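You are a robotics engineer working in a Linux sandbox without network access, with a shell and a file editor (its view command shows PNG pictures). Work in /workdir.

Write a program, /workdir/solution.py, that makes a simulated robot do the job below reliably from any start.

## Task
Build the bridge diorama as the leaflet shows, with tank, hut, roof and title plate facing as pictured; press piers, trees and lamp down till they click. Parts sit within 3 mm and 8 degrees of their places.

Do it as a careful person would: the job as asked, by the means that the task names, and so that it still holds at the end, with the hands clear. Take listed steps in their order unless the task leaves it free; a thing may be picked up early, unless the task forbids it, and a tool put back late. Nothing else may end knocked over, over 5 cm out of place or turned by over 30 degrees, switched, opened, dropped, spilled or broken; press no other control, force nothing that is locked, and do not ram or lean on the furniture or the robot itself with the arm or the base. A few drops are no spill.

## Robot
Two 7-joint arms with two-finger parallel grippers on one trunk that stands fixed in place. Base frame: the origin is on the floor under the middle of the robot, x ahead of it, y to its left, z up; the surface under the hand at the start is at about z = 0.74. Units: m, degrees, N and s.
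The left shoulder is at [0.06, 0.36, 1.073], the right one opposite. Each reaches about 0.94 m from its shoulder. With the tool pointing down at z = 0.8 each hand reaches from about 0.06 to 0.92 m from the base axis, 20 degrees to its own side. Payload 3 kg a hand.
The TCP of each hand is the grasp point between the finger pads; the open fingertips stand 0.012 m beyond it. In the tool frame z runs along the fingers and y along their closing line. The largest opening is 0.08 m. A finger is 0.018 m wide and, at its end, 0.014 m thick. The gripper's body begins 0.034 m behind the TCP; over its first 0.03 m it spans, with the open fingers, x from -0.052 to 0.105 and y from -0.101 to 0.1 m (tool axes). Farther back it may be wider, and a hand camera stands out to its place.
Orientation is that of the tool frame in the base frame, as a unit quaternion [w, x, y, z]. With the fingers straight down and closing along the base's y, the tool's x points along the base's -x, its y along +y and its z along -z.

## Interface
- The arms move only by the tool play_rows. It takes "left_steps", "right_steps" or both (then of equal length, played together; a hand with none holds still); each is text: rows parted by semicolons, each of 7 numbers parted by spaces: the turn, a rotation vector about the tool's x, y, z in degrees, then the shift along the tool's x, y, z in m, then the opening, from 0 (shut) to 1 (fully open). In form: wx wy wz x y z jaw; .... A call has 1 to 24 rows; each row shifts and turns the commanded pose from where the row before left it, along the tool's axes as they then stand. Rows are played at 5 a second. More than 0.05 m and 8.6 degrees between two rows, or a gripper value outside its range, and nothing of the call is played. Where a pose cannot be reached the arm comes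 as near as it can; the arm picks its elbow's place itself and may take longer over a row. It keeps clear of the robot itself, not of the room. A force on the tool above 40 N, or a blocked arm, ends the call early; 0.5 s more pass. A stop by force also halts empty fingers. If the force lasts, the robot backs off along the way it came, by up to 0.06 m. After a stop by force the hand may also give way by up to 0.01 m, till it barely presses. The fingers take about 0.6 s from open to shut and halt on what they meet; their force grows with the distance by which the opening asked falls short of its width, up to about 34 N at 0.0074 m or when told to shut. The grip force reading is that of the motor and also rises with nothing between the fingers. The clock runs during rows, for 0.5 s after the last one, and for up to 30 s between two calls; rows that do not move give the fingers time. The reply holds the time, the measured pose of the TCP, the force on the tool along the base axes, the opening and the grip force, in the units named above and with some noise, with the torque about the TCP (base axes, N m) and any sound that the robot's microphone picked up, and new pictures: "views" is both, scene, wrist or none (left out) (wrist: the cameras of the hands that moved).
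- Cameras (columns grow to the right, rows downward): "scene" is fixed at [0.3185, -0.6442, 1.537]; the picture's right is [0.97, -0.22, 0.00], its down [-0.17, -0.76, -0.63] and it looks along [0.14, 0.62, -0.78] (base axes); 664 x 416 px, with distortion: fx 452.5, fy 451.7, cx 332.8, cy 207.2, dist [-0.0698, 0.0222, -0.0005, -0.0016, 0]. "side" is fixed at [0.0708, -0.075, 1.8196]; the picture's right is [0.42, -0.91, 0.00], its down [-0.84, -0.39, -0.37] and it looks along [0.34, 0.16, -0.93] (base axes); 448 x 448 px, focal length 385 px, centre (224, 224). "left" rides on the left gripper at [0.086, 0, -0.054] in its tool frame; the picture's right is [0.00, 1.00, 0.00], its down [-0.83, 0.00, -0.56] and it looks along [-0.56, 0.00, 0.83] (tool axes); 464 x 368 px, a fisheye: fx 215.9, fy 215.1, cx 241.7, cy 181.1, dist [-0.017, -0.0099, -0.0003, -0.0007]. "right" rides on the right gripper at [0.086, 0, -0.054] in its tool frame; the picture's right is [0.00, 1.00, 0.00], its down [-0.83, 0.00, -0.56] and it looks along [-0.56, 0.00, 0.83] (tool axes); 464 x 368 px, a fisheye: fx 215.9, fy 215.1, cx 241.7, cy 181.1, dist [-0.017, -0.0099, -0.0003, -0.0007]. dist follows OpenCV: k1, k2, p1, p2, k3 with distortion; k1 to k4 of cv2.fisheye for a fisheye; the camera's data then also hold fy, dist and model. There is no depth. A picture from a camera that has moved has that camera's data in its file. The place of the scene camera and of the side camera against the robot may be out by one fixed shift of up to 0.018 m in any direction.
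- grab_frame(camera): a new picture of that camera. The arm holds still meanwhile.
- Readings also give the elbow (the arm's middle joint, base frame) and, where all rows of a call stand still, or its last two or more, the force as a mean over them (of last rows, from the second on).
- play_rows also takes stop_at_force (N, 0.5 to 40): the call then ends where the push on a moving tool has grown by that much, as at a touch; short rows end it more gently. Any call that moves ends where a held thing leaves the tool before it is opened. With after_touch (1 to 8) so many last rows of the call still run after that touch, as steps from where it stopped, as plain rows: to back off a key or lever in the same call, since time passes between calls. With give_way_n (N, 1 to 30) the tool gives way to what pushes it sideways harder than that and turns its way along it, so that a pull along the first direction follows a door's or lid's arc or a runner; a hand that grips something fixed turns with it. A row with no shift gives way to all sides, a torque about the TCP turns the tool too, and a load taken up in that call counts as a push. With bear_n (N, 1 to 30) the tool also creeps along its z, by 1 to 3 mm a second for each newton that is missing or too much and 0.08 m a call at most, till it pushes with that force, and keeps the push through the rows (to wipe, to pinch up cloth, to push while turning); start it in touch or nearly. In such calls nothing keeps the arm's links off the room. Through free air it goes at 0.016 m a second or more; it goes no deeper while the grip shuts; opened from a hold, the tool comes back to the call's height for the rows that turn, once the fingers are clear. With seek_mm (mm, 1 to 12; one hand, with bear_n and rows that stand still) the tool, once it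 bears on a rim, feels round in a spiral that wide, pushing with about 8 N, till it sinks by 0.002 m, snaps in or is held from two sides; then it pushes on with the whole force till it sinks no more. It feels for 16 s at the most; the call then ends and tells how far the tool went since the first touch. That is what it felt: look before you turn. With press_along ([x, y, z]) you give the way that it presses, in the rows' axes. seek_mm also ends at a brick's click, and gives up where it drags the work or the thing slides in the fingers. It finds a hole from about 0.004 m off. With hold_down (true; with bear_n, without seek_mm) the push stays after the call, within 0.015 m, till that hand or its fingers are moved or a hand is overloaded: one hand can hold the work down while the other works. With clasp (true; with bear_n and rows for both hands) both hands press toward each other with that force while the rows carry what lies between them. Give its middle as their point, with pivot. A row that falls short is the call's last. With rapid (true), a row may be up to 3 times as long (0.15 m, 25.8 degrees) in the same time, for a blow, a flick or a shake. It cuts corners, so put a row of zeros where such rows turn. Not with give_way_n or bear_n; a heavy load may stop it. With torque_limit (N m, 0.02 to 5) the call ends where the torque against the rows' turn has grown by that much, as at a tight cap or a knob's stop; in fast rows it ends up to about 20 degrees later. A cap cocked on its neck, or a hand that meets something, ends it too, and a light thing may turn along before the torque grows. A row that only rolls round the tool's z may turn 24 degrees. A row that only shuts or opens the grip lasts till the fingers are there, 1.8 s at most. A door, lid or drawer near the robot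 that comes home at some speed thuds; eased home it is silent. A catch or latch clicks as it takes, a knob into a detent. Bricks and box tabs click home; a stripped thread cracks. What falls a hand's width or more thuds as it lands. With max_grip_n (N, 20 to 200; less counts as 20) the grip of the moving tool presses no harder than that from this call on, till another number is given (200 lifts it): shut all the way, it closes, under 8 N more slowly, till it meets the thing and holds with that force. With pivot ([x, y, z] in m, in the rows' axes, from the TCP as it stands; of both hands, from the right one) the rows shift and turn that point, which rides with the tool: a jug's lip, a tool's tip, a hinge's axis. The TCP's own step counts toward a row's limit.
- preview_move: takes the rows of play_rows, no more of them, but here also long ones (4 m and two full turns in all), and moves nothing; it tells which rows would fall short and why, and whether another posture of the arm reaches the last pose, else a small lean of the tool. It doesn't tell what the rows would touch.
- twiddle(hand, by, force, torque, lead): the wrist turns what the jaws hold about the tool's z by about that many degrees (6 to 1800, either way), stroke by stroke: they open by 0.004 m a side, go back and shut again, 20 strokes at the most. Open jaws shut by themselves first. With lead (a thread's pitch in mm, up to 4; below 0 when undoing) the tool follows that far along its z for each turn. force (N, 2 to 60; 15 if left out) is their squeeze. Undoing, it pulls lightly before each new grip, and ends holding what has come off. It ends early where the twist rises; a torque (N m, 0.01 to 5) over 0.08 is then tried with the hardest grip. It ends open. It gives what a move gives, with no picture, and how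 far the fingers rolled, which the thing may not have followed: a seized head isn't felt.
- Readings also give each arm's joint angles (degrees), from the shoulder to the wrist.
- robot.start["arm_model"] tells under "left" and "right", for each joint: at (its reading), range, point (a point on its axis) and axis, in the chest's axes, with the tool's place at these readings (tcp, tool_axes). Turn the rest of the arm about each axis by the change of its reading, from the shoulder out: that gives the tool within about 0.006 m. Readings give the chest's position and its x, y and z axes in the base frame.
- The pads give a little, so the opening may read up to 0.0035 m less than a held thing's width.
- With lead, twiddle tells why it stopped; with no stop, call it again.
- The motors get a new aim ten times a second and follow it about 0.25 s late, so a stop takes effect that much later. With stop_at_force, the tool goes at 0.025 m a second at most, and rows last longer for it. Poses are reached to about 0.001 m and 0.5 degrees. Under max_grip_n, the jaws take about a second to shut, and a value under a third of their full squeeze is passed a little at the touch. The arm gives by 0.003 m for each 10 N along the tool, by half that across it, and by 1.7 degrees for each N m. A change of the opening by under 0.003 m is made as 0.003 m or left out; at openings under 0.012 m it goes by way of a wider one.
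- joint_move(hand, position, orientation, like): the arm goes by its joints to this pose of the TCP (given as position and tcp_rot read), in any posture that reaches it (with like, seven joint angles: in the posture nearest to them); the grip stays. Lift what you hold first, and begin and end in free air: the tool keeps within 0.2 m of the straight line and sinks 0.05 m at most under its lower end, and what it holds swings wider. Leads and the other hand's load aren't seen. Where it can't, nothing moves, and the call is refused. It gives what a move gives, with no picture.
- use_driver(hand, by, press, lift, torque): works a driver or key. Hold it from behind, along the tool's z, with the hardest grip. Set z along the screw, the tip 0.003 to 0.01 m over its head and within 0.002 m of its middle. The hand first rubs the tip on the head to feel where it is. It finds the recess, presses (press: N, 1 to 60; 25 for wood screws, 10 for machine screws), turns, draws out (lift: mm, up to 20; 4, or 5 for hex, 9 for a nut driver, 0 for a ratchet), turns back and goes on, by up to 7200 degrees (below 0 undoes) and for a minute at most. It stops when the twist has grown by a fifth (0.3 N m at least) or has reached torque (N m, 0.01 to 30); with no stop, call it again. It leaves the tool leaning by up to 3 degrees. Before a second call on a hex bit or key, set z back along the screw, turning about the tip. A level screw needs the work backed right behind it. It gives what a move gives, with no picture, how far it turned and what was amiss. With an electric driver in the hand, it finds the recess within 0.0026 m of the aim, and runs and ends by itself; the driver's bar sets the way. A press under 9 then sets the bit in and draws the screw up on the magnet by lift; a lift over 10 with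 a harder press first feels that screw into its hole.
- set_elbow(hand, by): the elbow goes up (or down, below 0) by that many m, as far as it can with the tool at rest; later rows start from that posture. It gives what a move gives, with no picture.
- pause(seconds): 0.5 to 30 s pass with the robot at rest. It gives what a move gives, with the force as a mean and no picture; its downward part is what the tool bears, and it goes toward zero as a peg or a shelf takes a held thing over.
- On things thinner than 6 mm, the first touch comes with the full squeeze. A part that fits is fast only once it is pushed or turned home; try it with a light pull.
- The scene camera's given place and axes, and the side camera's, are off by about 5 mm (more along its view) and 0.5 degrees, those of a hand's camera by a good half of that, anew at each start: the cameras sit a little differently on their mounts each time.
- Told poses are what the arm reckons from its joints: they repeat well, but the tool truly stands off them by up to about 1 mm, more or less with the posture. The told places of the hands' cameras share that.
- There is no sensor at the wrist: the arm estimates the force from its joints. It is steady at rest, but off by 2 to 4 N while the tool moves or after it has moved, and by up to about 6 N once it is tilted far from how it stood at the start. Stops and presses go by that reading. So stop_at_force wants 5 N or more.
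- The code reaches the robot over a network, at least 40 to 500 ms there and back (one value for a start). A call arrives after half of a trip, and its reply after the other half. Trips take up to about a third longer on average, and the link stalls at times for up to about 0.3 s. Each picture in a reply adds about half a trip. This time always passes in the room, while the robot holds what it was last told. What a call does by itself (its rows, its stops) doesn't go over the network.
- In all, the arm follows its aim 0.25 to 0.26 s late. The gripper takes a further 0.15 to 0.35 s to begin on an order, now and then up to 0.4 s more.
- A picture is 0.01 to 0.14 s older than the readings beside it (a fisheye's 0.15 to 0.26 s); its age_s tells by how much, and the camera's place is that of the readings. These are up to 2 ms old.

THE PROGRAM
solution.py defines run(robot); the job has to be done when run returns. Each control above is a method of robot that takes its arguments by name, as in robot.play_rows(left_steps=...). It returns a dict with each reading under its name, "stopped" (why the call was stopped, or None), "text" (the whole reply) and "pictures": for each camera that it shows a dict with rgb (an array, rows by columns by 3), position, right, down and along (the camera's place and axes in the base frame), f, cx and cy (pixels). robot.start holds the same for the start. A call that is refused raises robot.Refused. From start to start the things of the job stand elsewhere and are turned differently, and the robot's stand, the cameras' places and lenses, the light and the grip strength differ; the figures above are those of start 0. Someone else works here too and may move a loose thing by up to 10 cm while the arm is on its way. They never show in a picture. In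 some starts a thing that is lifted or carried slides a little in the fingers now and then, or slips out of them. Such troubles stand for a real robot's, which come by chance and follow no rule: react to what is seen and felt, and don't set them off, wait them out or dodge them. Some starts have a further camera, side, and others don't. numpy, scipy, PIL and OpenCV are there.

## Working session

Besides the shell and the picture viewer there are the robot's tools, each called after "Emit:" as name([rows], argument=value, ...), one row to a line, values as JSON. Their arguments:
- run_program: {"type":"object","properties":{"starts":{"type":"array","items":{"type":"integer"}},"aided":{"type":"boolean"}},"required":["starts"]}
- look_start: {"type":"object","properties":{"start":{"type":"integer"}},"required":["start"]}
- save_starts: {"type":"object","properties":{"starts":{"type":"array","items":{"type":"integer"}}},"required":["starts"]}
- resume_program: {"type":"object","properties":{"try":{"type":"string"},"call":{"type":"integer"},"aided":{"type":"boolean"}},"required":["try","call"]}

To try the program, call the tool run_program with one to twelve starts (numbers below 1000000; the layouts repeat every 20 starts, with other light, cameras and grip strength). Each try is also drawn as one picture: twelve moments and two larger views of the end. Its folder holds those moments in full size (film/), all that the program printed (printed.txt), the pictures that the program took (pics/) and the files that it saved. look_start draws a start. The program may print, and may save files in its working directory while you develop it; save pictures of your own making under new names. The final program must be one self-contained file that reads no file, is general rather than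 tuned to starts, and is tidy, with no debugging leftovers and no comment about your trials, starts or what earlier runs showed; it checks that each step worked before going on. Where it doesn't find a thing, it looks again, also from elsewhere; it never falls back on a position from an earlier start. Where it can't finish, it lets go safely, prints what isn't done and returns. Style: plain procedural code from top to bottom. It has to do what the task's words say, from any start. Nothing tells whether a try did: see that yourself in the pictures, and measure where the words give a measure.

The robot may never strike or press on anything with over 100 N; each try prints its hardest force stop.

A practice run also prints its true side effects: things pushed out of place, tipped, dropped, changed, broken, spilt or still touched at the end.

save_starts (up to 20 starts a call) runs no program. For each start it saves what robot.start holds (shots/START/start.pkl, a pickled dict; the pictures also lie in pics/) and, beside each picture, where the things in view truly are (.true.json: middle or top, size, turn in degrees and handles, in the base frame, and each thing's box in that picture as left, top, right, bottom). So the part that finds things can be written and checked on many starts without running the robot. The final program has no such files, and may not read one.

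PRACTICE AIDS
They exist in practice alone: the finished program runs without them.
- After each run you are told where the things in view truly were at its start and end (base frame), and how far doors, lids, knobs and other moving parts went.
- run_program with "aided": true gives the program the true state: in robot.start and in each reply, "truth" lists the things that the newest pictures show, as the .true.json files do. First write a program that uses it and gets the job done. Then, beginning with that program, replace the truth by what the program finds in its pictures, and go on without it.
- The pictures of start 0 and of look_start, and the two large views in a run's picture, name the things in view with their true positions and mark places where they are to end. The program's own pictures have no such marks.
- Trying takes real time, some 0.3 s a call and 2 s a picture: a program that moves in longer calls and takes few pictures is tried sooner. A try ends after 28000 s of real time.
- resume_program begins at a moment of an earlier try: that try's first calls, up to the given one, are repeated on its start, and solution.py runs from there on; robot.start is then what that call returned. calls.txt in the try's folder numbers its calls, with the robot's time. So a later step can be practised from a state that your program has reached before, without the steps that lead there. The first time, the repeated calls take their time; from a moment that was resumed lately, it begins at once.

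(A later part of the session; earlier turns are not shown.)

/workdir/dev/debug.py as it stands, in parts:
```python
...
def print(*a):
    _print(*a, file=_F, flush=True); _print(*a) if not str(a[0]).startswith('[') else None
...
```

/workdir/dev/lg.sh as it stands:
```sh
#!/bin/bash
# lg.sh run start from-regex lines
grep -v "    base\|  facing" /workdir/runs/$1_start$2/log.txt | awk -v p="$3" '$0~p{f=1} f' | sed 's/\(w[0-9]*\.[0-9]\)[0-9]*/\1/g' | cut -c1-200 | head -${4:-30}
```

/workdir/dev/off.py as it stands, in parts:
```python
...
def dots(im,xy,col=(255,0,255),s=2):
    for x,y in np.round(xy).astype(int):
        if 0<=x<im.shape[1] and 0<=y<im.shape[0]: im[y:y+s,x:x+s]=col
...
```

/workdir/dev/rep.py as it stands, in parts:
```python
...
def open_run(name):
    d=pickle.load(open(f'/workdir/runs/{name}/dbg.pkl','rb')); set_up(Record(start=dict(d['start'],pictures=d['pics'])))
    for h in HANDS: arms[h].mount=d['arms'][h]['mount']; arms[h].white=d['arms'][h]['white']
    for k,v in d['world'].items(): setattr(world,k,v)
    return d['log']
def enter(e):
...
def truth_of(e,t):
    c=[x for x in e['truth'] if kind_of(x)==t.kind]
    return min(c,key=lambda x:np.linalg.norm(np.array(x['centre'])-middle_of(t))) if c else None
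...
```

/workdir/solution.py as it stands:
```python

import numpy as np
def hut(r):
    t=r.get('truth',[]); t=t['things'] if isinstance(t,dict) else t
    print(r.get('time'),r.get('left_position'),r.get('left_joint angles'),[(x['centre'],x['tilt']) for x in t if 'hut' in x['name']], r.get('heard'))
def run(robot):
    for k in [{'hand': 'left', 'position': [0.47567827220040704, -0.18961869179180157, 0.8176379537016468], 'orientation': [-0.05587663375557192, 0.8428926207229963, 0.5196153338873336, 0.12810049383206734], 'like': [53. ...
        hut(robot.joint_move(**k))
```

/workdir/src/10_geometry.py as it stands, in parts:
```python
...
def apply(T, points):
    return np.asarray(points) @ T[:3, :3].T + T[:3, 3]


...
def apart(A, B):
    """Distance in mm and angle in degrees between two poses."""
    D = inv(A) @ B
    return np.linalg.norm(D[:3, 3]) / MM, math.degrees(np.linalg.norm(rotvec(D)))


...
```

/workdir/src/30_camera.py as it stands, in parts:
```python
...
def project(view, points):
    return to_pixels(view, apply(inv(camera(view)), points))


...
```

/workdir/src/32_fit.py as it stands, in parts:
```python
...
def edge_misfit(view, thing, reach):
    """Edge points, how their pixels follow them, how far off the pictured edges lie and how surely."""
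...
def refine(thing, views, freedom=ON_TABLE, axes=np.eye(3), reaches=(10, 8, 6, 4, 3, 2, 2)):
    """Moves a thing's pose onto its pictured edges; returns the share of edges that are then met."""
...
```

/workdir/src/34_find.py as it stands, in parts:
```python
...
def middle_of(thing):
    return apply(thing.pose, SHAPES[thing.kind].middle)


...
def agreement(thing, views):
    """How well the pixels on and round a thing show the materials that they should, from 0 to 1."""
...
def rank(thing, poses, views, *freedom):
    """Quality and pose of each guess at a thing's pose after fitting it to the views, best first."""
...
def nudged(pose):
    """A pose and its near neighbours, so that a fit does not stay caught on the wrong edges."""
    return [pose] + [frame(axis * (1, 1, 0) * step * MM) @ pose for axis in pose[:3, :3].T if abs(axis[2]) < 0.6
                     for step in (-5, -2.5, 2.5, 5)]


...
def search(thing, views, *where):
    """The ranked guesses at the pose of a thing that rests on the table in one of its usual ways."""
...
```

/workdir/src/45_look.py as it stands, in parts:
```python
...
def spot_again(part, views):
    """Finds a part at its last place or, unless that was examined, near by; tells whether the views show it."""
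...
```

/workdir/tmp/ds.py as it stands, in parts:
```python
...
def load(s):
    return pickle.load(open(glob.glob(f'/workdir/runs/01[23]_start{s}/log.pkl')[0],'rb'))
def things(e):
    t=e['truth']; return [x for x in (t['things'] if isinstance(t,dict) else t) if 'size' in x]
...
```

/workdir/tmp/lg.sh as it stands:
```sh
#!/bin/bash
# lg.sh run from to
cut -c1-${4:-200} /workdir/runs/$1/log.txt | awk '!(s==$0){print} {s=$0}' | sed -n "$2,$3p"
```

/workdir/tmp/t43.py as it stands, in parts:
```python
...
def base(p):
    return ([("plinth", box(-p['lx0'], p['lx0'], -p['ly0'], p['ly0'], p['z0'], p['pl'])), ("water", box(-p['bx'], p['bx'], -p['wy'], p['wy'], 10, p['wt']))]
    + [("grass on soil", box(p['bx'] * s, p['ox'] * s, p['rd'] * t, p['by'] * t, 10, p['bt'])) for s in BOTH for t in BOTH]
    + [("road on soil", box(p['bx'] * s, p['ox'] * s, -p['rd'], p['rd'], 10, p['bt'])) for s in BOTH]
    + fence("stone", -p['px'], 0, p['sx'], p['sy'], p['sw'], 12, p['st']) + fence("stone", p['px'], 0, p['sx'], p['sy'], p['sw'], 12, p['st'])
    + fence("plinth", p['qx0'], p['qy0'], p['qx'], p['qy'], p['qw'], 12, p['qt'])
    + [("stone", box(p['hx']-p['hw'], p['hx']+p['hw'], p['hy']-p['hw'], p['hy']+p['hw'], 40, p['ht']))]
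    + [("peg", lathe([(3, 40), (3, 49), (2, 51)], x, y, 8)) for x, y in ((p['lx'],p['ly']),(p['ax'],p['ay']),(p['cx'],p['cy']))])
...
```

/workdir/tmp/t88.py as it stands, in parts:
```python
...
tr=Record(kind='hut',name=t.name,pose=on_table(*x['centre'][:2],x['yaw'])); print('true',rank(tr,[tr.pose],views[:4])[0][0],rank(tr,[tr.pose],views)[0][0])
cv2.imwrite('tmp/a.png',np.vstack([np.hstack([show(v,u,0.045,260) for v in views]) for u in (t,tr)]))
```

```bash
cd /workdir && cat > tmp/t91.py <<'E'
exec(open('/workdir/dev/rep.py').read())
C=pickle.load(open('tmp/votes0.pkl','rb'))+pickle.load(open('tmp/votes1.pkl','rb'))
for c in C:
    if c['run'] in('017_start38','017_start34'): print(c['x'],c['q'],c['px'].sum(0),c['mk'].sum(0),[(apply(p,SHAPES['deck'].middle),p[:3,2],p[:3,0]) for p in c['poses']])
E
python tmp/t91.py; dev/lg.sh 017 38 "p7[5-9]\]" 14;  dev/lg.sh 022 47 "PLAN truss" 40 | grep -B12 -A12 "does not sit"; dev/lg.sh 022 48 "PLAN deck" 30
```

```text
{'name': 'bridge deck', 'centre': [0.486, 0.005, 0.78], 'size': [0.15, 0.056, 0.011], 'yaw': -89.0, 'tilt': 0, 'foot_top_z': [0.774, 0.785]} [0.51 0.51] [17930.85 17912.74] [0 0] [(array([0.49, 0.01, 0.78]), array([0.02, 0.02, 1.  ]), array([ 0.02, -1.  ,  0.02])), (array([0.49, 0.01, 0.78]), array([ 0.  , -0.01, -1.  ]), array([ 0.02, -1.  ,  0.01]))]
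{'name': 'bridge deck', 'centre': [0.564, 0.103, 0.78], 'size': [0.15, 0.056, 0.011], 'yaw': -86.0, 'tilt': 0, 'foot_top_z': [0.774, 0.785]} [0.54 0.53] [15824.75 15652.07] [0 0] [(array([0.56, 0.1 , 0.77]), array([-0.03, -0.02, -1.  ]), array([-0.06,  1.  , -0.02])), (array([0.56, 0.1 , 0.77]), array([0.01, 0.1 , 1.  ]), array([-0.06,  0.99, -0.1 ]))]
[439 715s p78]   SITS deck False est-true [-0.6  1.4 -0.2] yaw -0.5 tilt 0.7/0 TRUE on base [-0.9  1.1] foot 34.0 mid 40.0 yaw 0.0 tilt 0
[439 715s p78]   SITS tank True est-true [-0.1 -0.2  0.1] yaw -0.4 tilt 0.0/0 TRUE on base [7.1 0.5] foot 42.0 mid 58.0 yaw 0.0 tilt 0
[439 715s p78]   SITS truss True est-true [ 0.4 -0.6 -0.1] yaw -0.4 tilt 0.0/0 TRUE on base [-0.5 36.1] foot 34.0 mid 51.0 yaw -180.0 tilt 0
[439 715s p78]   SITS truss True est-true [ 0.5 -0.1 -0.1] yaw -0.4 tilt 0.0/0 TRUE on base [ -0.5 -36.1] foot 34.0 mid 51.0 yaw -180.0 tilt 0
[439 715s p78]   SITS plate True est-true [ 0.6 -0.4  0.2] yaw -0.4 tilt 0.0/0 TRUE on base [ -1.  -72.1] foot 14.0 mid 23.0 yaw 0.0 tilt 0
[439 715s p78]   SITS hut True est-true [-0.2 -0.1  0. ] yaw 0.6 tilt 0.0/0 TRUE on base [120.3  56.7] foot 42.0 mid 59.0 yaw -1.0 tilt 0
[439 715s p78]   SITS roof True est-true [-1.1 -0.1  0.6] yaw 0.6 tilt 0.0/0 TRUE on base [120.3  57.7] foot 69.0 mid 80.0 yaw 179.0 tilt 0
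[451 747s p82]   examined deck True cpu 6 at [563.4 104.4] est-true [-0.1  0.7 -1.6]  tilt 177.3/0
[451 747s p82] PLAN deck cpu 0.7: None
No hand can bring a deck to its place.
Not done: deck
[452 756s p82] END cpu 158
[233 410s p46]   load gap 4.0 slid [ 0. -0.  0.] est-true [-0.9 -0.3  0.1] yaw -0.0 tilt 0.1/0
[235 414s p46]     TAP truss height 0.3 F [0.  1.2 2. ] TRUE off base-axes [-1.  -0.   0.2] tap-axes [-1.0 0.0] yaw 0.0 tilt 0
[239 418s p47]   SEATED truss True TRUE on base [-1. 36.] foot 34.0 mid 51.0 yaw 0.0 tilt 0
[239 418s p47] PLAN truss cpu 0.6: insert l 0.2 w5 tilt15 at [487.7 457.1] gcost 0.3 > l 0.5 w5 tilt15 at [430.1 115.1]
[243 424s p48]   spot truss True cpu 0.7 est-true [ 0.4 -0.5 -0.1] yaw 0.0 tilt 0.0/0
[246 430s p48]     shut left gap 4.0
[247 432s p48]   pick True gap 4.0
[251 436s p49]   load gap 4.0 slid [-0.6 -0.4 -4.1] est-true [-0.3  0.7 -2.8] yaw -0.0 tilt 0.4/2
[254 441s p50]   load gap 4.0 slid [-0.3 -0.4 -4.5] est-true [ 0.1  0.8 -3. ] yaw 0.1 tilt 0.2/2
[256 445s p50]     TAP truss height 1.8 F [ 1.   1.8 -1.7] TRUE off base-axes [2.  1.  4.2] tap-axes [2.0 1.0] yaw 0.0 tilt 3
[266 457s p53]   SITS truss False est-true [-0.3 -0.5  0.8] yaw 0.1 tilt 3.9/4 TRUE on base [  1. -36.] foot 33.0 mid 54.0 yaw -180.0 tilt 4
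[266 457s p53]   SEATED truss False TRUE on base [  1. -36.] foot 33.0 mid 54.0 yaw -180.0 tilt 4
Setback: the truss does not sit right.
[278 473s p57]   examined truss True cpu 7 at [429.7 113.5] est-true [-0.3 -0.7  0.9] yaw 0.0 tilt 3.6/4
[278 473s p57] PLAN truss cpu 1.0: insert l 0.2 w5 tilt12 at [429.8 112.3] gcost 0.3 > l 0.5 w5 tilt15 at [429.9 115.1]
[282 485s p58]   spot truss True cpu 0.5 est-true [-0.8 -0.7  0.9] yaw 0.1 tilt 3.6/4
[285 490s p58]     shut left gap 4.0
[286 492s p58]   pick True gap 4.0
[289 494s p59]   load gap 4.0 slid [0.2 0.1 1. ] est-true [-0.1 -1.1  1.1] yaw -0.5 tilt 0.3/0
[292 499s p60]   load gap 4.0 slid [0.2 0.1 0.6] est-true [ 0.2 -0.8  0.6] yaw 0.2 tilt 0.1/0
[294 503s p60]     TAP truss height 1.4 F [-0.2  0.3 -0.1] TRUE off base-axes [-1.  -0.   0.2] tap-axes [-1.0 -0.0] yaw 0.0 tilt 1
[298 507s p61]   SEATED truss True TRUE on base [ -1. -36.] foot 34.0 mid 51.0 yaw -180.0 tilt 0
[298 507s p61] PLAN plate cpu 0.6: insert l 0.5 w76 tilt15 at [ 370.1 -190.1] gcost 0.3 > l 4.5 w76 tilt15 at [394.1 114.9]
[302 516s p62]   spot plate True cpu 0.4 est-true [ 0.1 -0.1  0.4] yaw -0.1 tilt 0.0/0
[305 522s p62]     shut left gap 75.0
[146 265s p30] PLAN deck cpu 0.5: insert l 0.0 w56 tilt0 at [490.4 440.3] gcost 0.0 > l 0.1 w56 tilt0 at [528.9  12.8]
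[150 272s p31]   spot deck True cpu 1.0 est-true [-0.4 -6.8  0.3] yaw -0.2 tilt 0.0/0
[153 278s p31]     shut left gap 55.3
[154 280s p31]   pick True gap 55.3
[157 285s p32]   load gap 55.3 slid [0.4 0.6 0.6] est-true [-1.7 -6.2  0.5] yaw -0.0 tilt 0.1/0
[160 290s p33]   load gap 55.3 slid [0.1 0.8 0.8] est-true [-2.3 -6.3  0.1] yaw 0.1 tilt 0.5/0
[162 294s p33]     TAP deck height 3.7 F [-0.9 -0.9  0.1] TRUE off base-axes [-5.4  0.5  3.7] tap-axes [-5.4 0.4] yaw 0.0 tilt 4
[165 296s p34]   load gap 55.3 slid [ 0.1 -0.1 -0.6] est-true [-1.9 -6.5 -1.4] yaw 0.0 tilt 0.9/3
[167 300s p34]     TAP deck height 2.6 F [-0.3 -1.2  0.4] TRUE off base-axes [-7.6  0.8  3.7] tap-axes [-7.6 0.8] yaw 0.0 tilt 3
[170 302s p35]   load gap 55.3 slid [ 0.3  0.1 -0.2] est-true [-2.  -6.8 -1.7] yaw -0.2 tilt 0.3/3
[172 307s p35]     TAP deck height 2.7 F [-1.2 -1.4  0.3] TRUE off base-axes [-5.4  0.5  3.7] tap-axes [-5.4 0.4] yaw 0.0 tilt 4
[175 309s p36]   load gap 55.3 slid [ 0.2  0.  -0.4] est-true [-2.  -7.2 -1.5] yaw -0.2 tilt 0.4/4
[177 314s p36]     TAP deck height 2.6 F [-1.2 -0.8  0. ] TRUE off base-axes [-6.3  0.2  3.7] tap-axes [-6.3 0.2] yaw 0.0 tilt 4
[180 316s p37]   load gap 55.3 slid [ 0.2 -0.2 -0.6] est-true [-1.9 -7.  -1.1] yaw -0.1 tilt 0.3/3
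[182 320s p37]     TAP deck height 2.1 F [-1.2 -1.1  0.5] TRUE off base-axes [-6.6  1.1  3.7] tap-axes [-6.6 1.1] yaw 0.0 tilt 4
[192 333s p40]   SITS deck False est-true [-0.7 -0.1  0.1] yaw -0.1 tilt 3.5/4 TRUE on base [-6.6  1.1] foot 33.0 mid 43.0 yaw -180.0 tilt 4
[192 333s p40]   SEATED deck False TRUE on base [-6.6  1.1] foot 33.0 mid 43.0 yaw -180.0 tilt 4
Setback: the deck does not sit right.
[204 349s p44]   examined deck True cpu 7 at [531.3  18.9] est-true [-0.7  0.1  0.1] yaw -0.1 tilt 3.5/4
[204 349s p44] PLAN deck cpu 0.5: insert l 0.2 w56 tilt4 at [531.4  19.4] gcost 0.0 > l 0.1 w56 tilt0 at [528.9  12.3]
[208 361s p45]   spot deck True cpu 0.5 est-true [-0.9 -0.1  0.1] yaw -0.3 tilt 3.5/4
[211 367s p45]     shut left gap 55.3
[212 368s p45]   pick True gap 55.3
[215 370s p46]   load gap 55.3 slid [0.2 0.2 0.6] est-true [-0.1 -0.2  1.1] yaw -0.2 tilt 0.4/0
[218 375s p47]   load gap 55.3 slid [0.1 0.3 0.7] est-true [ 0.2 -0.4  0.8] yaw -0.2 tilt 0.5/0
[220 380s p47]     TAP deck height 0.9 F [-1.  -0.6 -0.3] TRUE off base-axes [1.  0.3 0.7] tap-axes [1.0 0.3] yaw 0.0 tilt 0
[230 393s p50]   SITS deck True est-true [-0.1  0.5 -0.7] yaw -0.3 tilt 0.0/0 TRUE on base [1.  0.3] foot 34.0 mid 40.0 yaw -180.0 tilt 0
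[230 393s p50]   SEATED deck True TRUE on base [1.  0.3] foot 34.0 mid 40.0 yaw -180.0 tilt 0
[230 393s p50] PLAN tank cpu 0.4: insert r 0.0 w50 tilt0 at [ 493.3 -462.7] gcost 0.0 > r 0.9 w50 tilt0 at [526.9   5.8]
[235 406s p51]   spot tank True cpu 0.9 est-true [ 0.1 -0.3 -0.9] yaw -0.3 tilt 0.0/0awk: warning: escape sequence `\]' treated as plain `]'
```

```bash
cd /workdir && export OMP_NUM_THREADS=1 OPENBLAS_NUM_THREADS=1 && cat > tmp/t92.py <<'E'
exec(open('/workdir/dev/rep.py').read())
L=open_run('022_start48'); e=L[30]; v=enter(e)
t=[t for t in world.things if t.kind=='deck'][0]; x=truth_of(e,t); ims=[]
for p in nudged(t.pose):
    g=Record(**vars(t)); g.pose=p; m=refine(g,[v]); print((apply(p,SHAPES['deck'].middle)-x['centre'])/MM,(middle_of(g)-x['centre'])/MM,round(m,3),round(agreement(g,[v]),3))
print([(round(q,3),(apply(p,SHAPES['deck'].middle)-x['centre'])/MM) for q,p in search(t,[v],middle_of(t),0.16)[:3]])
raw=cv2.imdecode(e['pic']['rgb'],1)[...,::-1].copy()
for k in range(2):
    im=cv2.resize(raw,None,fx=1.7,fy=1.7); P,sl,off,w=edge_misfit(v,t,2); uv=project(v,P)*1.7+.35; dots(im,uv[w>.3]); dots(im,uv[w<=.3],(0,255,255)); ims.append(im)
    spot_again(t,[v]); print((middle_of(t)-x['centre'])/MM)
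cv2.imwrite('tmp/a.png',np.hstack(ims))
E
python tmp/t92.py
```

```text
[-0.65 -0.68  0.3 ] [-0.11 -0.68  0.3 ] 0.408 0.772
[-0.34  4.31  0.3 ] [-0.08 -0.3   0.3 ] 0.421 0.77
[-0.49  1.81  0.3 ] [-0.08 -0.34  0.3 ] 0.418 0.77
[-0.8  -3.18  0.3 ] [-0.43 -5.37  0.3 ] 0.412 0.785
[-0.95 -5.67  0.3 ] [-0.41 -5.38  0.3 ] 0.412 0.784
[-5.64 -0.38  0.3 ] [-0.41 -0.67  0.3 ] 0.401 0.784
[-3.14 -0.53  0.3 ] [-0.22 -0.57  0.3 ] 0.407 0.778
[ 1.85 -0.83  0.3 ] [ 0.04 -0.66  0.3 ] 0.409 0.764
[ 4.35 -0.98  0.3 ] [ 0.4  -0.64  0.3 ] 0.394 0.752
[(0.569, array([ 0.23, -0.32,  0.3 ])), (0.558, array([ 0.24, -0.32,  0.3 ])), (0.549, array([ -0.44, -12.67,   0.3 ]))]
[-0.41 -6.77  0.3 ]
[-0.04 -0.31  0.3 ]
```

View /workdir/tmp/a.png

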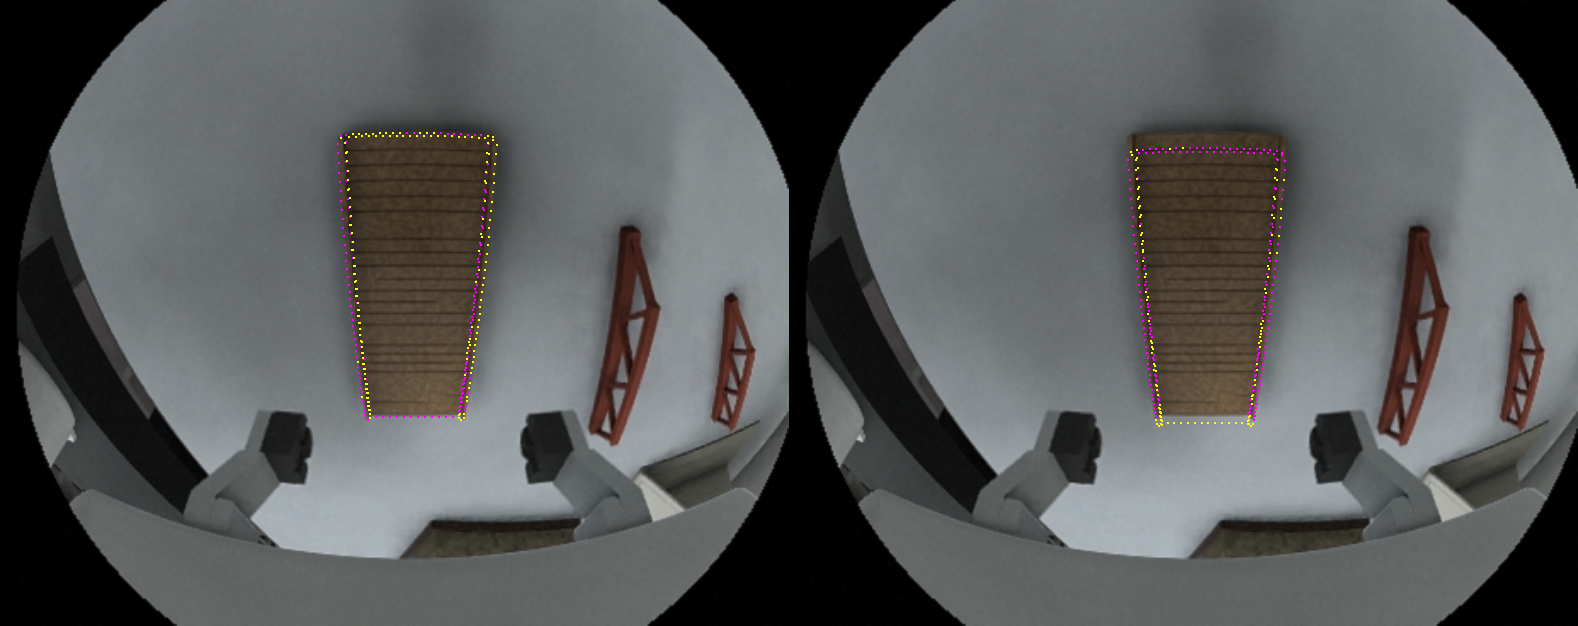

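```bash
cd /workdir && export OMP_NUM_THREADS=1 OPENBLAS_NUM_THREADS=1 && cat > tmp/t93.py <<'E'
exec(open('/workdir/dev/rep.py').read())
runs=sorted(glob.glob('runs/022_*')+glob.glob('runs/020_*')+glob.glob('runs/018_*')+glob.glob('runs/017_*'))[int(sys.argv[1])::2]
for run in runs:
    L=open_run(run[5:])
    n=next(i for i,e in enumerate(L) if 'survey' not in e['stack'] and len(e['things'])>5); near=[enter(e) for e in L[:n] if 'look_at' in e['stack']]; enter(L[n]); world.things=world.things[:2]
    o=[]
    for v in near:
        q,p=rank(world.base,[world.base.pose],[v])[0]; o.append((q,apart(p,world.base.pose)[0]))
    o=np.array(o); print(run[5:],len(near),'q',o[:,0].min().round(2),o[:,0].max().round(2),'d',o[:,1].max().round(1), o.T.round(2) if '49' in run else '')
E
(python tmp/t93.py 0 > tmp/o0 2>&1 & python tmp/t93.py 1 > tmp/o1 2>&1; wait); cat tmp/o0 tmp/o1
```

```text
017_start21 12 q 0.57 0.68 d 0.4 
017_start23 12 q 0.61 0.71 d 0.5 
017_start26 12 q 0.59 0.73 d 0.3 
017_start29 12 q 0.61 0.72 d 0.3 
017_start34 12 q 0.6 0.72 d 0.5 
017_start37 12 q 0.61 0.7 d 0.6 
018_start20 12 q 0.63 0.73 d 0.5 
018_start28 12 q 0.61 0.76 d 0.3 
018_start32 12 q 0.62 0.73 d 0.7 
018_start36 12 q 0.61 0.72 d 0.7 
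020_start40 12 q 0.63 0.72 d 0.8 
022_start42 12 q 0.62 0.72 d 0.6 
022_start44 12 q 0.62 0.74 d 1.5 
022_start46 12 q 0.63 0.74 d 0.8 
022_start48 12 q 0.59 0.75 d 0.6 
022_start50 12 q 0.61 0.72 d 1.0 
017_start22 12 q 0.61 0.71 d 0.5 
017_start24 12 q 0.62 0.72 d 1.0 
017_start27 12 q 0.63 0.73 d 0.3 
017_start31 12 q 0.55 0.66 d 0.5 
017_start35 12 q 0.61 0.71 d 1.2 
017_start38 12 q 0.62 0.72 d 0.4 
018_start25 12 q 0.63 0.7 d 0.6 
018_start30 12 q 0.6 0.71 d 0.8 
018_start33 12 q 0.61 0.74 d 0.5 
018_start39 12 q 0.63 0.72 d 0.7 
020_start41 12 q 0.62 0.72 d 0.6 
022_start43 12 q 0.57 0.71 d 0.6 
022_start45 12 q 0.6 0.7 d 0.4 
022_start47 12 q 0.63 0.72 d 0.4 
022_start49 12 q 0.08 0.61 d 2.5 [[0.61 0.08 0.1  0.1  0.11 0.11 0.1  0.09 0.11 0.11 0.12 0.12]
 [0.05 2.17 0.41 1.66 0.78 1.33 0.25 0.53 2.15 2.01 2.5  0.71]]
022_start51 12 q 0.63 0.73 d 0.8 
```

```bash
cd /workdir && cat mk.sh && wc -l src/* && cat tmp/ed.py && cat src/00_head* src/10_geometry*
```

```text
#!/bin/bash
cd /workdir
case "$1" in final) cat src/*.py;; drops) cat src/*.py dev/debug.py dev/drops.py;; *) cat src/*.py dev/debug.py;; esac > solution.py
python3 -m py_compile solution.py && python3 -m pyflakes solution.py 2>/dev/null | head
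   26 src/00_head.py
  124 src/10_geometry.py
  121 src/20_models.py
   99 src/30_camera.py
  100 src/32_fit.py
  353 src/34_find.py
  267 src/40_arm.py
  224 src/45_look.py
  302 src/50_plan.py
  222 src/60_handle.py
  100 src/70_job.py
 1938 total
def sub(f,a,b,n=1):
    import glob
    f=glob.glob(f'/workdir/src/{f}*')[0] if '/' not in f else f
    s=open(f).read(); assert s.count(a)>=1,(f,a); open(f,'w').write(s.replace(a,b) if n==0 else s.replace(a,b,n))
def redef(f,name,text):
    import glob,re
    f=glob.glob(f'/workdir/src/{f}*')[0]; s=open(f).read(); a=s.index(f'def {name}(')
    m=re.search(r'\n\n\n(?=\S)',s[a:]); b=a+m.start()+1 if m else len(s)
    open(f,'w').write(s[:a]+text.lstrip('\n')+s[b:] if text else s[:a]+s[b+2:])
"""Builds the bridge diorama with two arms and their hand cameras."""
import math
from itertools import product
from types import SimpleNamespace as Record

import cv2
import numpy as np
from scipy import ndimage
from scipy.sparse.csgraph import dijkstra
from scipy.spatial import ConvexHull, cKDTree
from scipy.spatial.transform import Rotation

MM = 0.001
FAR = 9.0
TABLE = 0.74
WORKSPACE = 1.02
HANDS = ("left", "right")
SIDE = {"left": 1, "right": -1}
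DOWN = np.diag([-1.0, 1.0, -1.0, 1.0])

world = Record()
arms = {}


class Trouble(Exception):
    """A step did not go as planned."""

# ---------------------------------------------------------------- geometry

def unit(v):
    v = np.asarray(v, float)
    return v / np.linalg.norm(v, axis=-1, keepdims=True)


def frame(position=(0, 0, 0), axes=np.eye(3)):
    T = np.eye(4)
    T[:3, :3], T[:3, 3] = axes, position
    return T


def shift(x=0, y=0, z=0):
    """A translation, given in mm."""
    return frame(np.array([x, y, z]) * MM)


def turn(axis, degrees):
    vector = np.eye(3)["xyz".index(axis)] * math.radians(degrees)
    return frame(axes=cv2.Rodrigues(vector)[0])


def twist(v):
    """The small motion with shift v[:3] and rotation vector v[3:]."""
    return frame(v[:3], cv2.Rodrigues(np.array(v[3:6], float))[0])


def inv(T):
    return frame(-T[:3, :3].T @ T[:3, 3], T[:3, :3].T)


def apply(T, points):
    return np.asarray(points) @ T[:3, :3].T + T[:3, 3]


def rotvec(T):
    skew = (T[..., (2, 0, 1), (1, 2, 0)] - T[..., (1, 2, 0), (2, 0, 1)]) / 2 + 1e-12
    sine = np.linalg.norm(skew, axis=-1, keepdims=True)
    return skew / sine * np.arctan2(sine, (T[..., (0, 1, 2), (0, 1, 2)].sum(-1, keepdims=True) - 1) / 2)


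def apart(A, B):
    """Distance in mm and angle in degrees between two poses."""
    D = inv(A) @ B
    return np.linalg.norm(D[:3, 3]) / MM, math.degrees(np.linalg.norm(rotvec(D)))


def on_table(x, y, yaw=0):
    return frame((x, y, TABLE)) @ turn("z", yaw)


def box(x0, x1, y0, y1, z0, z1):
    return [(x, y, z) for x in (x0, x1) for y in (y0, y1) for z in (z0, z1)]


def prism(axis, start, end, outline):
    """A convex outline drawn out along one axis."""
    return [np.insert(corner, "xyz".index(axis), at) for at in (start, end)
            for corner in np.array(outline, float)]


def lathe(outline, x=0, y=0, sides=16):
    """A convex outline of (radius, height) turned about an upright axis."""
    return [(x + r * math.cos(a), y + r * math.sin(a), z) for r, z in outline
            for a in np.arange(sides) * 2 * math.pi / sides]


def make_shape(solids, spacing=4):
    """Planes, edges and surface points of a union of convex (material, corners in mm)."""
    planes, first, edges, corners, skin = [], [], [], [], []
    for _, points in solids:
        points = np.array(points, float) * MM
        hull = ConvexHull(points)
        alike = np.abs(hull.equations[:, None] - hull.equations).max(2) < 1e-5
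        kept, face = np.unique(alike.argmax(1), return_inverse=True)
        face, known = face + len(planes), sum(map(len, corners))
        for i, triangle in enumerate(hull.simplices):
            edges += [(*(np.delete(triangle, j) + known), face[i], face[other])
                      for j, other in enumerate(hull.neighbors[i]) if face[i] < face[other]]
            a, b, c = points[triangle]
            n = int(np.ptp(points[triangle], axis=0).max() / (spacing * MM)) + 2
            s, t = np.tril_indices(n + 1)
            skin.append(a + np.outer(s - t, b - a) / n + np.outer(t, c - a) / n)
        first.append(len(planes))
        planes += list(hull.equations[kept])
        corners.append(points)
    skin = np.concatenate(skin)
    skin = skin[np.unique(np.round(skin / (0.7 * spacing * MM)), axis=0, return_index=True)[1]]
    planes, vertices = np.array(planes), np.concatenate(corners)
    owner = np.repeat(np.arange(len(first)), np.diff(first + [len(planes)]))
    materials = [solids[i][0].split()[0 if up > 0.9 else -1] for i, up in zip(owner, planes[:, 2])]
    return Record(normals=planes[:, :3], offsets=planes[:, 3], first=np.array(first), owner=owner,
                  edges=np.array(edges), vertices=vertices, solids=corners, skin=skin,
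                  materials=np.array([MATERIALS.index(name) for name in materials]),
                  middle=(vertices.min(0) + vertices.max(0)) / 2,
                  radius=np.linalg.norm(np.ptp(vertices, axis=0)) / 2)


def stable_attitudes(shape):
    """The attitudes in which a shape lies still on a table."""
    planes = np.unique(ConvexHull(shape.vertices).equations.round(5), axis=0)
    depths = -(planes[:, :3] @ shape.skin.mean(0) + planes[:, 3])
    steady = (depths / np.maximum(planes[:, :3] @ planes[:, :3].T, 1e-6)).min(1) > depths - 1e-6
    return [frame(axes=Rotation.align_vectors((0, 0, -1), normal)[0].as_matrix()) for normal in planes[steady, :3]]


def outside(shape, points):
    """How far each point lies outside each solid of a shape, at least."""
    return np.maximum.reduceat(points @ shape.normals.T + shape.offsets, shape.first, axis=1)


def cast(shape, origin, directions):
    """Range and face of the first hit of each ray on a shape; FAR and -1 for a miss."""
    slope = directions @ shape.normals.T
    slope[np.abs(slope) < 1e-9] = 1e-9
    crossing = -(shape.normals @ origin + shape.offsets) / slope
    entries = np.where(slope < 0, crossing, -FAR)
    enter = np.maximum.reduceat(entries, shape.first, axis=1)
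    leave = np.minimum.reduceat(np.where(slope > 0, crossing, FAR), shape.first, axis=1)
    enter = np.where((enter < leave) & (enter > 0), enter, FAR)
    face = np.where(shape.owner == enter.argmin(1)[:, None], entries, -FAR).argmax(1)
    return enter.min(1), np.where(enter.min(1) < FAR, face, -1)
```

```bash
cd /workdir && cat src/20_models* src/30_camera*
```

```text
# ---------------------------------------------------------------- the kit

# Warmth, greenness and log brightness against the table; spread of hue and of brightness.
COLOURS = {
    "table": (0.0, 0.0, 0.0, 0.0, 0.25),
    "plinth": (0.115, -0.017, -1.4, 0.008, 0.3),
    "soil": (0.093, 0.017, -1.0, 0.006, 0.3),
    "water": (-0.185, 0.046, -0.6, 0.008, 0.35),
    "grass": (0.126, 0.152, -0.55, 0.012, 0.3),
    "road": (0.155, 0.022, -0.35, 0.002, 0.3),
    "stone": (0.042, 0.01, -0.45, 0.002, 0.45),
    "lug": (0.042, 0.01, -0.7, 0.002, 0.45),
    "peg": (0.045, 0.02, -0.2, 0.012, 0.4),
    "wood": (0.198, 0.004, -0.65, 0.003, 0.35),
    "steel": (0.3, -0.112, -1.0, 0.004, 0.35),
    "olive": (0.089, 0.076, -1.05, 0.015, 0.35),
    "barrel": (0.07, 0.062, -0.65, 0.008, 0.3),
    "brass": (0.335, 0.072, -0.65, 0.006, 0.4),
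    "wall": (0.067, 0.017, -0.65, 0.003, 0.55),
    "door": (-0.2, -0.021, -1.3, 0.006, 0.35),
    "glass": (-0.035, 0.003, -1.4, 0.008, 0.3),
    "tile": (0.33, -0.12, -0.8, 0.004, 0.35),
    "iron": (-0.005, 0.0, -1.35, 0.003, 0.22),
    "glow": (0.13, 0.035, -0.2, 0.006, 0.3),
    "bark": (0.128, -0.006, -1.35, 0.005, 0.35),
    "leaves": (0.077, 0.204, -1.0, 0.008, 0.35),
    "paper": (0.025, 0.01, -0.2, 0.005, 0.3),
    "ink": (0.06, 0.05, -1.1, 0.08, 0.2),
    "robot": (0.004, 0.006, -0.8, 0.003, 0.6),
}
MATERIALS = list(COLOURS)
PALETTE = np.array(list(COLOURS.values()), np.float32)
BOTH = (-1, 1)
PEGS = [(102, -46), (-108, -56), (-122, 58)]


def fence(material, x, y, half_x, half_y, wall, z0, z1):
    """Four walls round a rectangle."""
    return ([(material, box(x + s * half_x, x + s * (half_x + wall), y - half_y - wall, y + half_y + wall, z0, z1))
             for s in BOTH] +
            [(material, box(x - half_x - wall, x + half_x + wall, y + s * half_y, y + s * (half_y + wall), z0, z1))
             for s in BOTH])


def strut(x0, x1):
    return prism("y", -2, 2, [(x0 - 1.5, 5), (x0 + 1.5, 5), (x1 + 1.5, 31), (x1 - 1.5, 31)])


def printed(outline):
    """A picture on the leaflet's leaning face, given across it and up it."""
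    return "ink", [(u, v / 2 - 96.5 - proud, v * 0.866) for u, v in outline for proud in (-1, 0.3)]


SOLIDS = {
    "leaflet": [("paper", prism("x", -210, 210, [(-96.5, 0), (56.5, 265), (60, 265), (96.5, 0)])),
                printed([(38, 10), (165, 10), (165, 78), (38, 78)]),
                printed([(-160, 30), (-67, 11), (-45, 43), (-58, 55), (-139, 71)])],
    "base": [("plinth", box(-162, 162, -88, 88, 2.7, 12)), ("plinth", box(-145, 145, -70, 70, 0, 2.7)),
             ("water", box(-76.8, 76.8, -84, 84, 12, 12.7)), ("stone", box(105.7, 134.3, 42.7, 71.3, 42, 47))]
    + [("grass on soil", box(76.8 * s, 158 * s, 27.8 * t, 84 * t, 12, 42)) for s in BOTH for t in BOTH]
    + [("road on soil", box(76.8 * s, 158 * s, -27.8, 27.8, 12, 42)) for s in BOTH]
    + fence("stone", -40, 0, 10.7, 44.8, 2.7, 12, 18.8) + fence("stone", 40, 0, 10.7, 44.8, 2.7, 12, 18.8)
    + fence("plinth", 0, -72, 38.3, 7.3, 2.9, 12, 18.7)
    + [("peg", lathe([(3, 42), (3, 49), (2, 51)], x, y, 8)) for x, y in PEGS],
    "pier": [("stone", box(-10, 10, -44, 44, 0, 20))]
    + [("lug", box(-10, 10, a * s, b * s, 20, 26)) for s in BOTH for a, b in ((28.6, 31.6), (40.6, 44))],
    "deck": [("wood", box(-75, 75, -28, 28, 0, 8))] + [("wood", box(-75, 75, 25.3 * s, 28 * s, 8, 10.6)) for s in BOTH],
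    "truss": [("steel", box(-75, 75, -4, 4, 0, 7)), ("steel", box(-52, 52, -2.5, 2.5, 29.2, 33.7))]
    + [("steel", strut(a * s, b * s)) for s in BOTH for a, b in ((73.5, 49), (24.5, 49), (24.5, 0))],
    "tank": [("olive", [(x, y * s, z) for s in BOTH for x, y, z in (
                 (-55, 23.6, 0), (23.7, 23.6, 0), (-66.4, 25, 13.6), (-64.3, 25, 19), (29.6, 25, 15.6),
                 (16.6, 25, 19), (37, 17.5, 13.8))]),
             ("olive", [(x, y * s, z) for s in BOTH for x, y, z in (
                 (-38, 13.6, 18), (-23, 19.4, 18), (-5.5, 18, 18), (5, 5, 18),
                 (-34, 12.6, 32.2), (-21, 16.2, 32.2), (-3.4, 15.2, 32.2), (6, 5.4, 32.2))]),
             ("barrel", box(0, 67, -1.05, 1.05, 26.7, 28.8))],
    "plate": [("brass", prism("x", -38, 38, [(7, 0), (-7, 0), (-7, 6), (-2, 18.7), (7, 18.7)]))],
    "hut": fence("wall", 0, 0, 15, 15, 3, 0, 34)
    + [("door", box(-12, -1, -18.1, -17, 0, 26)), ("glass", box(4, 13, -18.1, -17, 14, 25))]
    + [("glass", box(17 * s, 18.1 * s, -7, 7, 14, 25)) for s in BOTH],
    "roof": [("tile", prism("x", -21, 21, [(-22.2, 7), (22.2, 7), (22.2, 10), (0, 23.2), (-22.2, 10)])),
             ("wall", box(-14.5, 14.5, -14.5, 14.5, 0, 7))],
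    "tree": [("bark", lathe([(12, 0), (12, 3)])), ("bark", lathe([(6.2, 3), (6.2, 10), (3.6, 14.5)], sides=8)),
             ("bark", lathe([(3.6, 14.5), (3.6, 21)], sides=8)),
             ("leaves", lathe([(8.3, 21), (13.2, 27), (14, 35), (14, 53), (11.9, 63), (8.7, 71), (2.4, 79)], sides=12))],
    "lamp": [("iron", lathe([(10, 0), (10, 3)])), ("iron", lathe([(7, 3), (7, 15), (2.8, 19)], sides=12)),
             ("iron", lathe([(2.8, 19), (1.95, 52)], sides=8)), ("glow", lathe([(2.9, 52), (5.1, 62)], sides=12)),
             ("iron", lathe([(7.2, 62), (7.2, 62.6), (0.3, 67)], sides=12))],
    "finger": [("robot", box(-10.5, 10.5, -1, 16, -9, 13.5)), ("robot", box(-13, 13, 4, 28, -50, -6))],
}
SHAPES = {kind: make_shape(solids, {"leaflet": 10, "base": 5}.get(kind, 3)) for kind, solids in SOLIDS.items()}

# The materials that a thing is recognised by.
LOOKS = {"base": "grass road water soil", "leaflet": "ink", "deck": "wood", "tank": "olive barrel", "roof": "tile",
         "truss": "steel", "plate": "brass", "tree": "leaves bark", "pier": "stone lug",
         "hut": "wall door glass", "lamp": "iron glow"}
FIXTURES = ("base", "leaflet")
UPRIGHT = np.eye(4)
# The ways that a thing usually rests on the table.
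USUAL_RESTS = {"pier": [UPRIGHT, turn("y", 90)], "tree": [UPRIGHT, turn("y", 88)], "lamp": [UPRIGHT, turn("y", 92.7)]}
# Turns that leave a part the same, and those that leave it only nearly the same.
SYMMETRY = {"pier": 2, "deck": 2, "truss": 2, "roof": 2, "tree": 12, "lamp": 12}
LOOKALIKES = {"hut": [turn("z", 90), turn("z", 180), turn("z", 270)], "plate": [turn("z", 180)],
              "tank": [shift(-29) @ turn("z", 180)], "pier": [shift(z=20) @ turn("x", 180)]}
# Further turns about its middle that leave a part nearly the same, and may have happened if it fell.
TUMBLES = {"hut": [turn("x", 90), turn("x", 180), turn("x", 270), turn("y", 90), turn("y", 270)],
           "plate": [turn("x", angle) for angle in range(45, 360, 45)],
           "pier": [turn("y", 90)], "deck": [turn("x", 180)]}
# Plank joints and lettering: the edges (y, z) of the band that bears them and the strokes' places along x.
MARKS = {"deck": ((-18, 8), (18, 8), range(-63, 64, 6)),
         "plate": ((-5.6, 9.6), (-3.4, 15.1),
                   (-31.7, -29.2, -19, -18.5, -13.7, -11.5, -6.2, -1, 1.7, 8, 11.5, 16.7, 22.7, 25.7, 31.2))}

# The leaflet's steps: each part with its place on the base (mm), facing as its model does.
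STEPS = [("pier", -40, 0, 14), ("pier", 40, 0, 14), ("deck", 0, 0, 34), ("tank", 7, 0, 42),
         ("truss", 0, 36, 34), ("truss", 0, -36, 34), ("plate", 0, -72, 13.8), ("hut", 120, 57, 42),
         ("roof", 120, 57, 69), ("lamp", 102, -46, 42), ("tree", -108, -56, 42), ("tree", -122, 58, 42)]
CLICKING = ("pier", "tree", "lamp")
# Parts that bear the next one, which could not sit right without them.
BEARING = ("deck", "hut")

# ---------------------------------------------------------------- pictures

def told_camera(picture):
    axes = np.array([picture["right"], picture["down"], picture["along"]]).T
    return frame(picture["position"], Rotation.from_matrix(axes).as_matrix())


def make_view(hand, picture):
    """A hand camera's picture with the tool pose that it was taken from."""
    tool = told_camera(picture) @ inv(arms[hand].told_mount)
    tool[:3, 3] = world.reading[hand + "_position"]
    angles = np.linspace(0, 1.5, 600)
    return Record(hand=hand, tool=tool, gap=world.reading[hand + "_finger_gap"] / MM,
                  rgb=cv2.GaussianBlur(picture["rgb"].astype(np.float32), (0, 0), 0.6), angles=angles,
                  radii=angles * np.polyval([*picture["dist"][::-1], 1], angles ** 2),
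                  focal=np.array([picture["f"], picture["fy"]]), centre=np.array([picture["cx"], picture["cy"]]))


def camera(view):
    return view.tool @ arms[view.hand].mount


def to_pixels(view, local):
    """Pixels of points given in the camera's axes."""
    across = np.hypot(local[..., 0], local[..., 1]) + 1e-12
    radius = np.interp(np.arctan2(across, local[..., 2]), view.angles, view.radii)
    return local[..., :2] * (radius / across)[..., None] * view.focal + view.centre


def project(view, points):
    return to_pixels(view, apply(inv(camera(view)), points))


def rays(view, pixels):
    flat = (pixels - view.centre) / view.focal
    radius = np.linalg.norm(flat, axis=-1, keepdims=True) + 1e-12
    angle = np.interp(radius, view.radii, view.angles)
    return np.concatenate([flat / radius * np.sin(angle), np.cos(angle)], -1) @ camera(view)[:3, :3].T


def on_level(view, directions, height=TABLE):
    """Where rays from the camera meet a level plane."""
    eye = camera(view)[:3, 3]
    return eye + unit(directions) * ((height - eye[2]) / np.minimum(unit(directions)[..., 2:], -0.05))


def usable(view, pixels):
    """Whether pixels lie within the lens's circle and above the gripper's body."""
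    u, v = pixels[..., 0], pixels[..., 1]
    return ((np.linalg.norm(pixels - view.centre, axis=-1) < 1.02 * view.focal[0]) & (v > 3)
            & (v < view.centre[1] + 0.56 * view.focal[1]) & (u > 3) & (u < view.rgb.shape[1] - 4))


def sample(image, pixels):
    return cv2.remap(image, pixels.astype(np.float32), None, cv2.INTER_LINEAR)


def tones(view, rgb):
    """Warmth, greenness and log brightness of colours, the table being plain white."""
    red, green, blue = np.moveaxis(rgb / arms[view.hand].white + 0.03, -1, 0)
    total = red + green + blue
    return (red - blue) / total, (2 * green - red - blue) / total / 1.7, np.log(total / 3)


def likeness(tone, material):
    """How much tones look like a material (an index, or one for each), from 0 to 1."""
    warmth, greenness, brightness, hue_spread, brightness_spread = np.moveaxis(PALETTE[material], -1, 0)
    strength = np.hypot(warmth, greenness) + 1e-6
    hue = np.arctan2(greenness, warmth)
    noise = 0.0035 * np.exp(-0.7 * tone[2]) + hue_spread
    along = (tone[0] * np.cos(hue) + tone[1] * np.sin(hue) - strength) / (noise + 0.14 * strength)
    across = (tone[1] * np.cos(hue) - tone[0] * np.sin(hue)) / (noise + 0.03 * strength)
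    misfit = along ** 2 + across ** 2 + ((tone[2] - brightness) / brightness_spread) ** 2
    return 1 / (1 + (misfit / 9) ** 3)


def fingers(view):
    return [Record(kind="finger", pose=view.tool @ turn("z", angle) @ shift(y=view.gap / 2)) for angle in (0, 180)]


def trace(view, pixels, things):
    """Range, material, surface normal and index of the thing (or -1) that each pixel should show."""
    eye, directions = camera(view)[:3, 3], rays(view, pixels)
    reach = np.linalg.norm(on_level(view, directions, TABLE - 2 * MM) - eye, axis=1)
    material, index = np.zeros(len(pixels), int), np.full(len(pixels), -1)
    normal = np.tile([0.0, 0.0, 1.0], (len(pixels), 1))
    for i, thing in enumerate(things):
        shape = SHAPES[thing.kind]
        off_line = np.linalg.norm(np.cross(directions, apply(thing.pose, shape.middle) - eye), axis=1)
        near = np.flatnonzero(off_line < shape.radius)
        if len(near):
            distance, face = cast(shape, apply(inv(thing.pose), eye), directions[near] @ thing.pose[:3, :3])
            first = (distance < reach[near]) & (face >= 0)
            near, face = near[first], face[first]
            reach[near], index[near] = distance[first], i
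            material[near] = shape.materials[face]
            normal[near] = shape.normals[face] @ thing.pose[:3, :3].T
    return reach, material, normal, index
```

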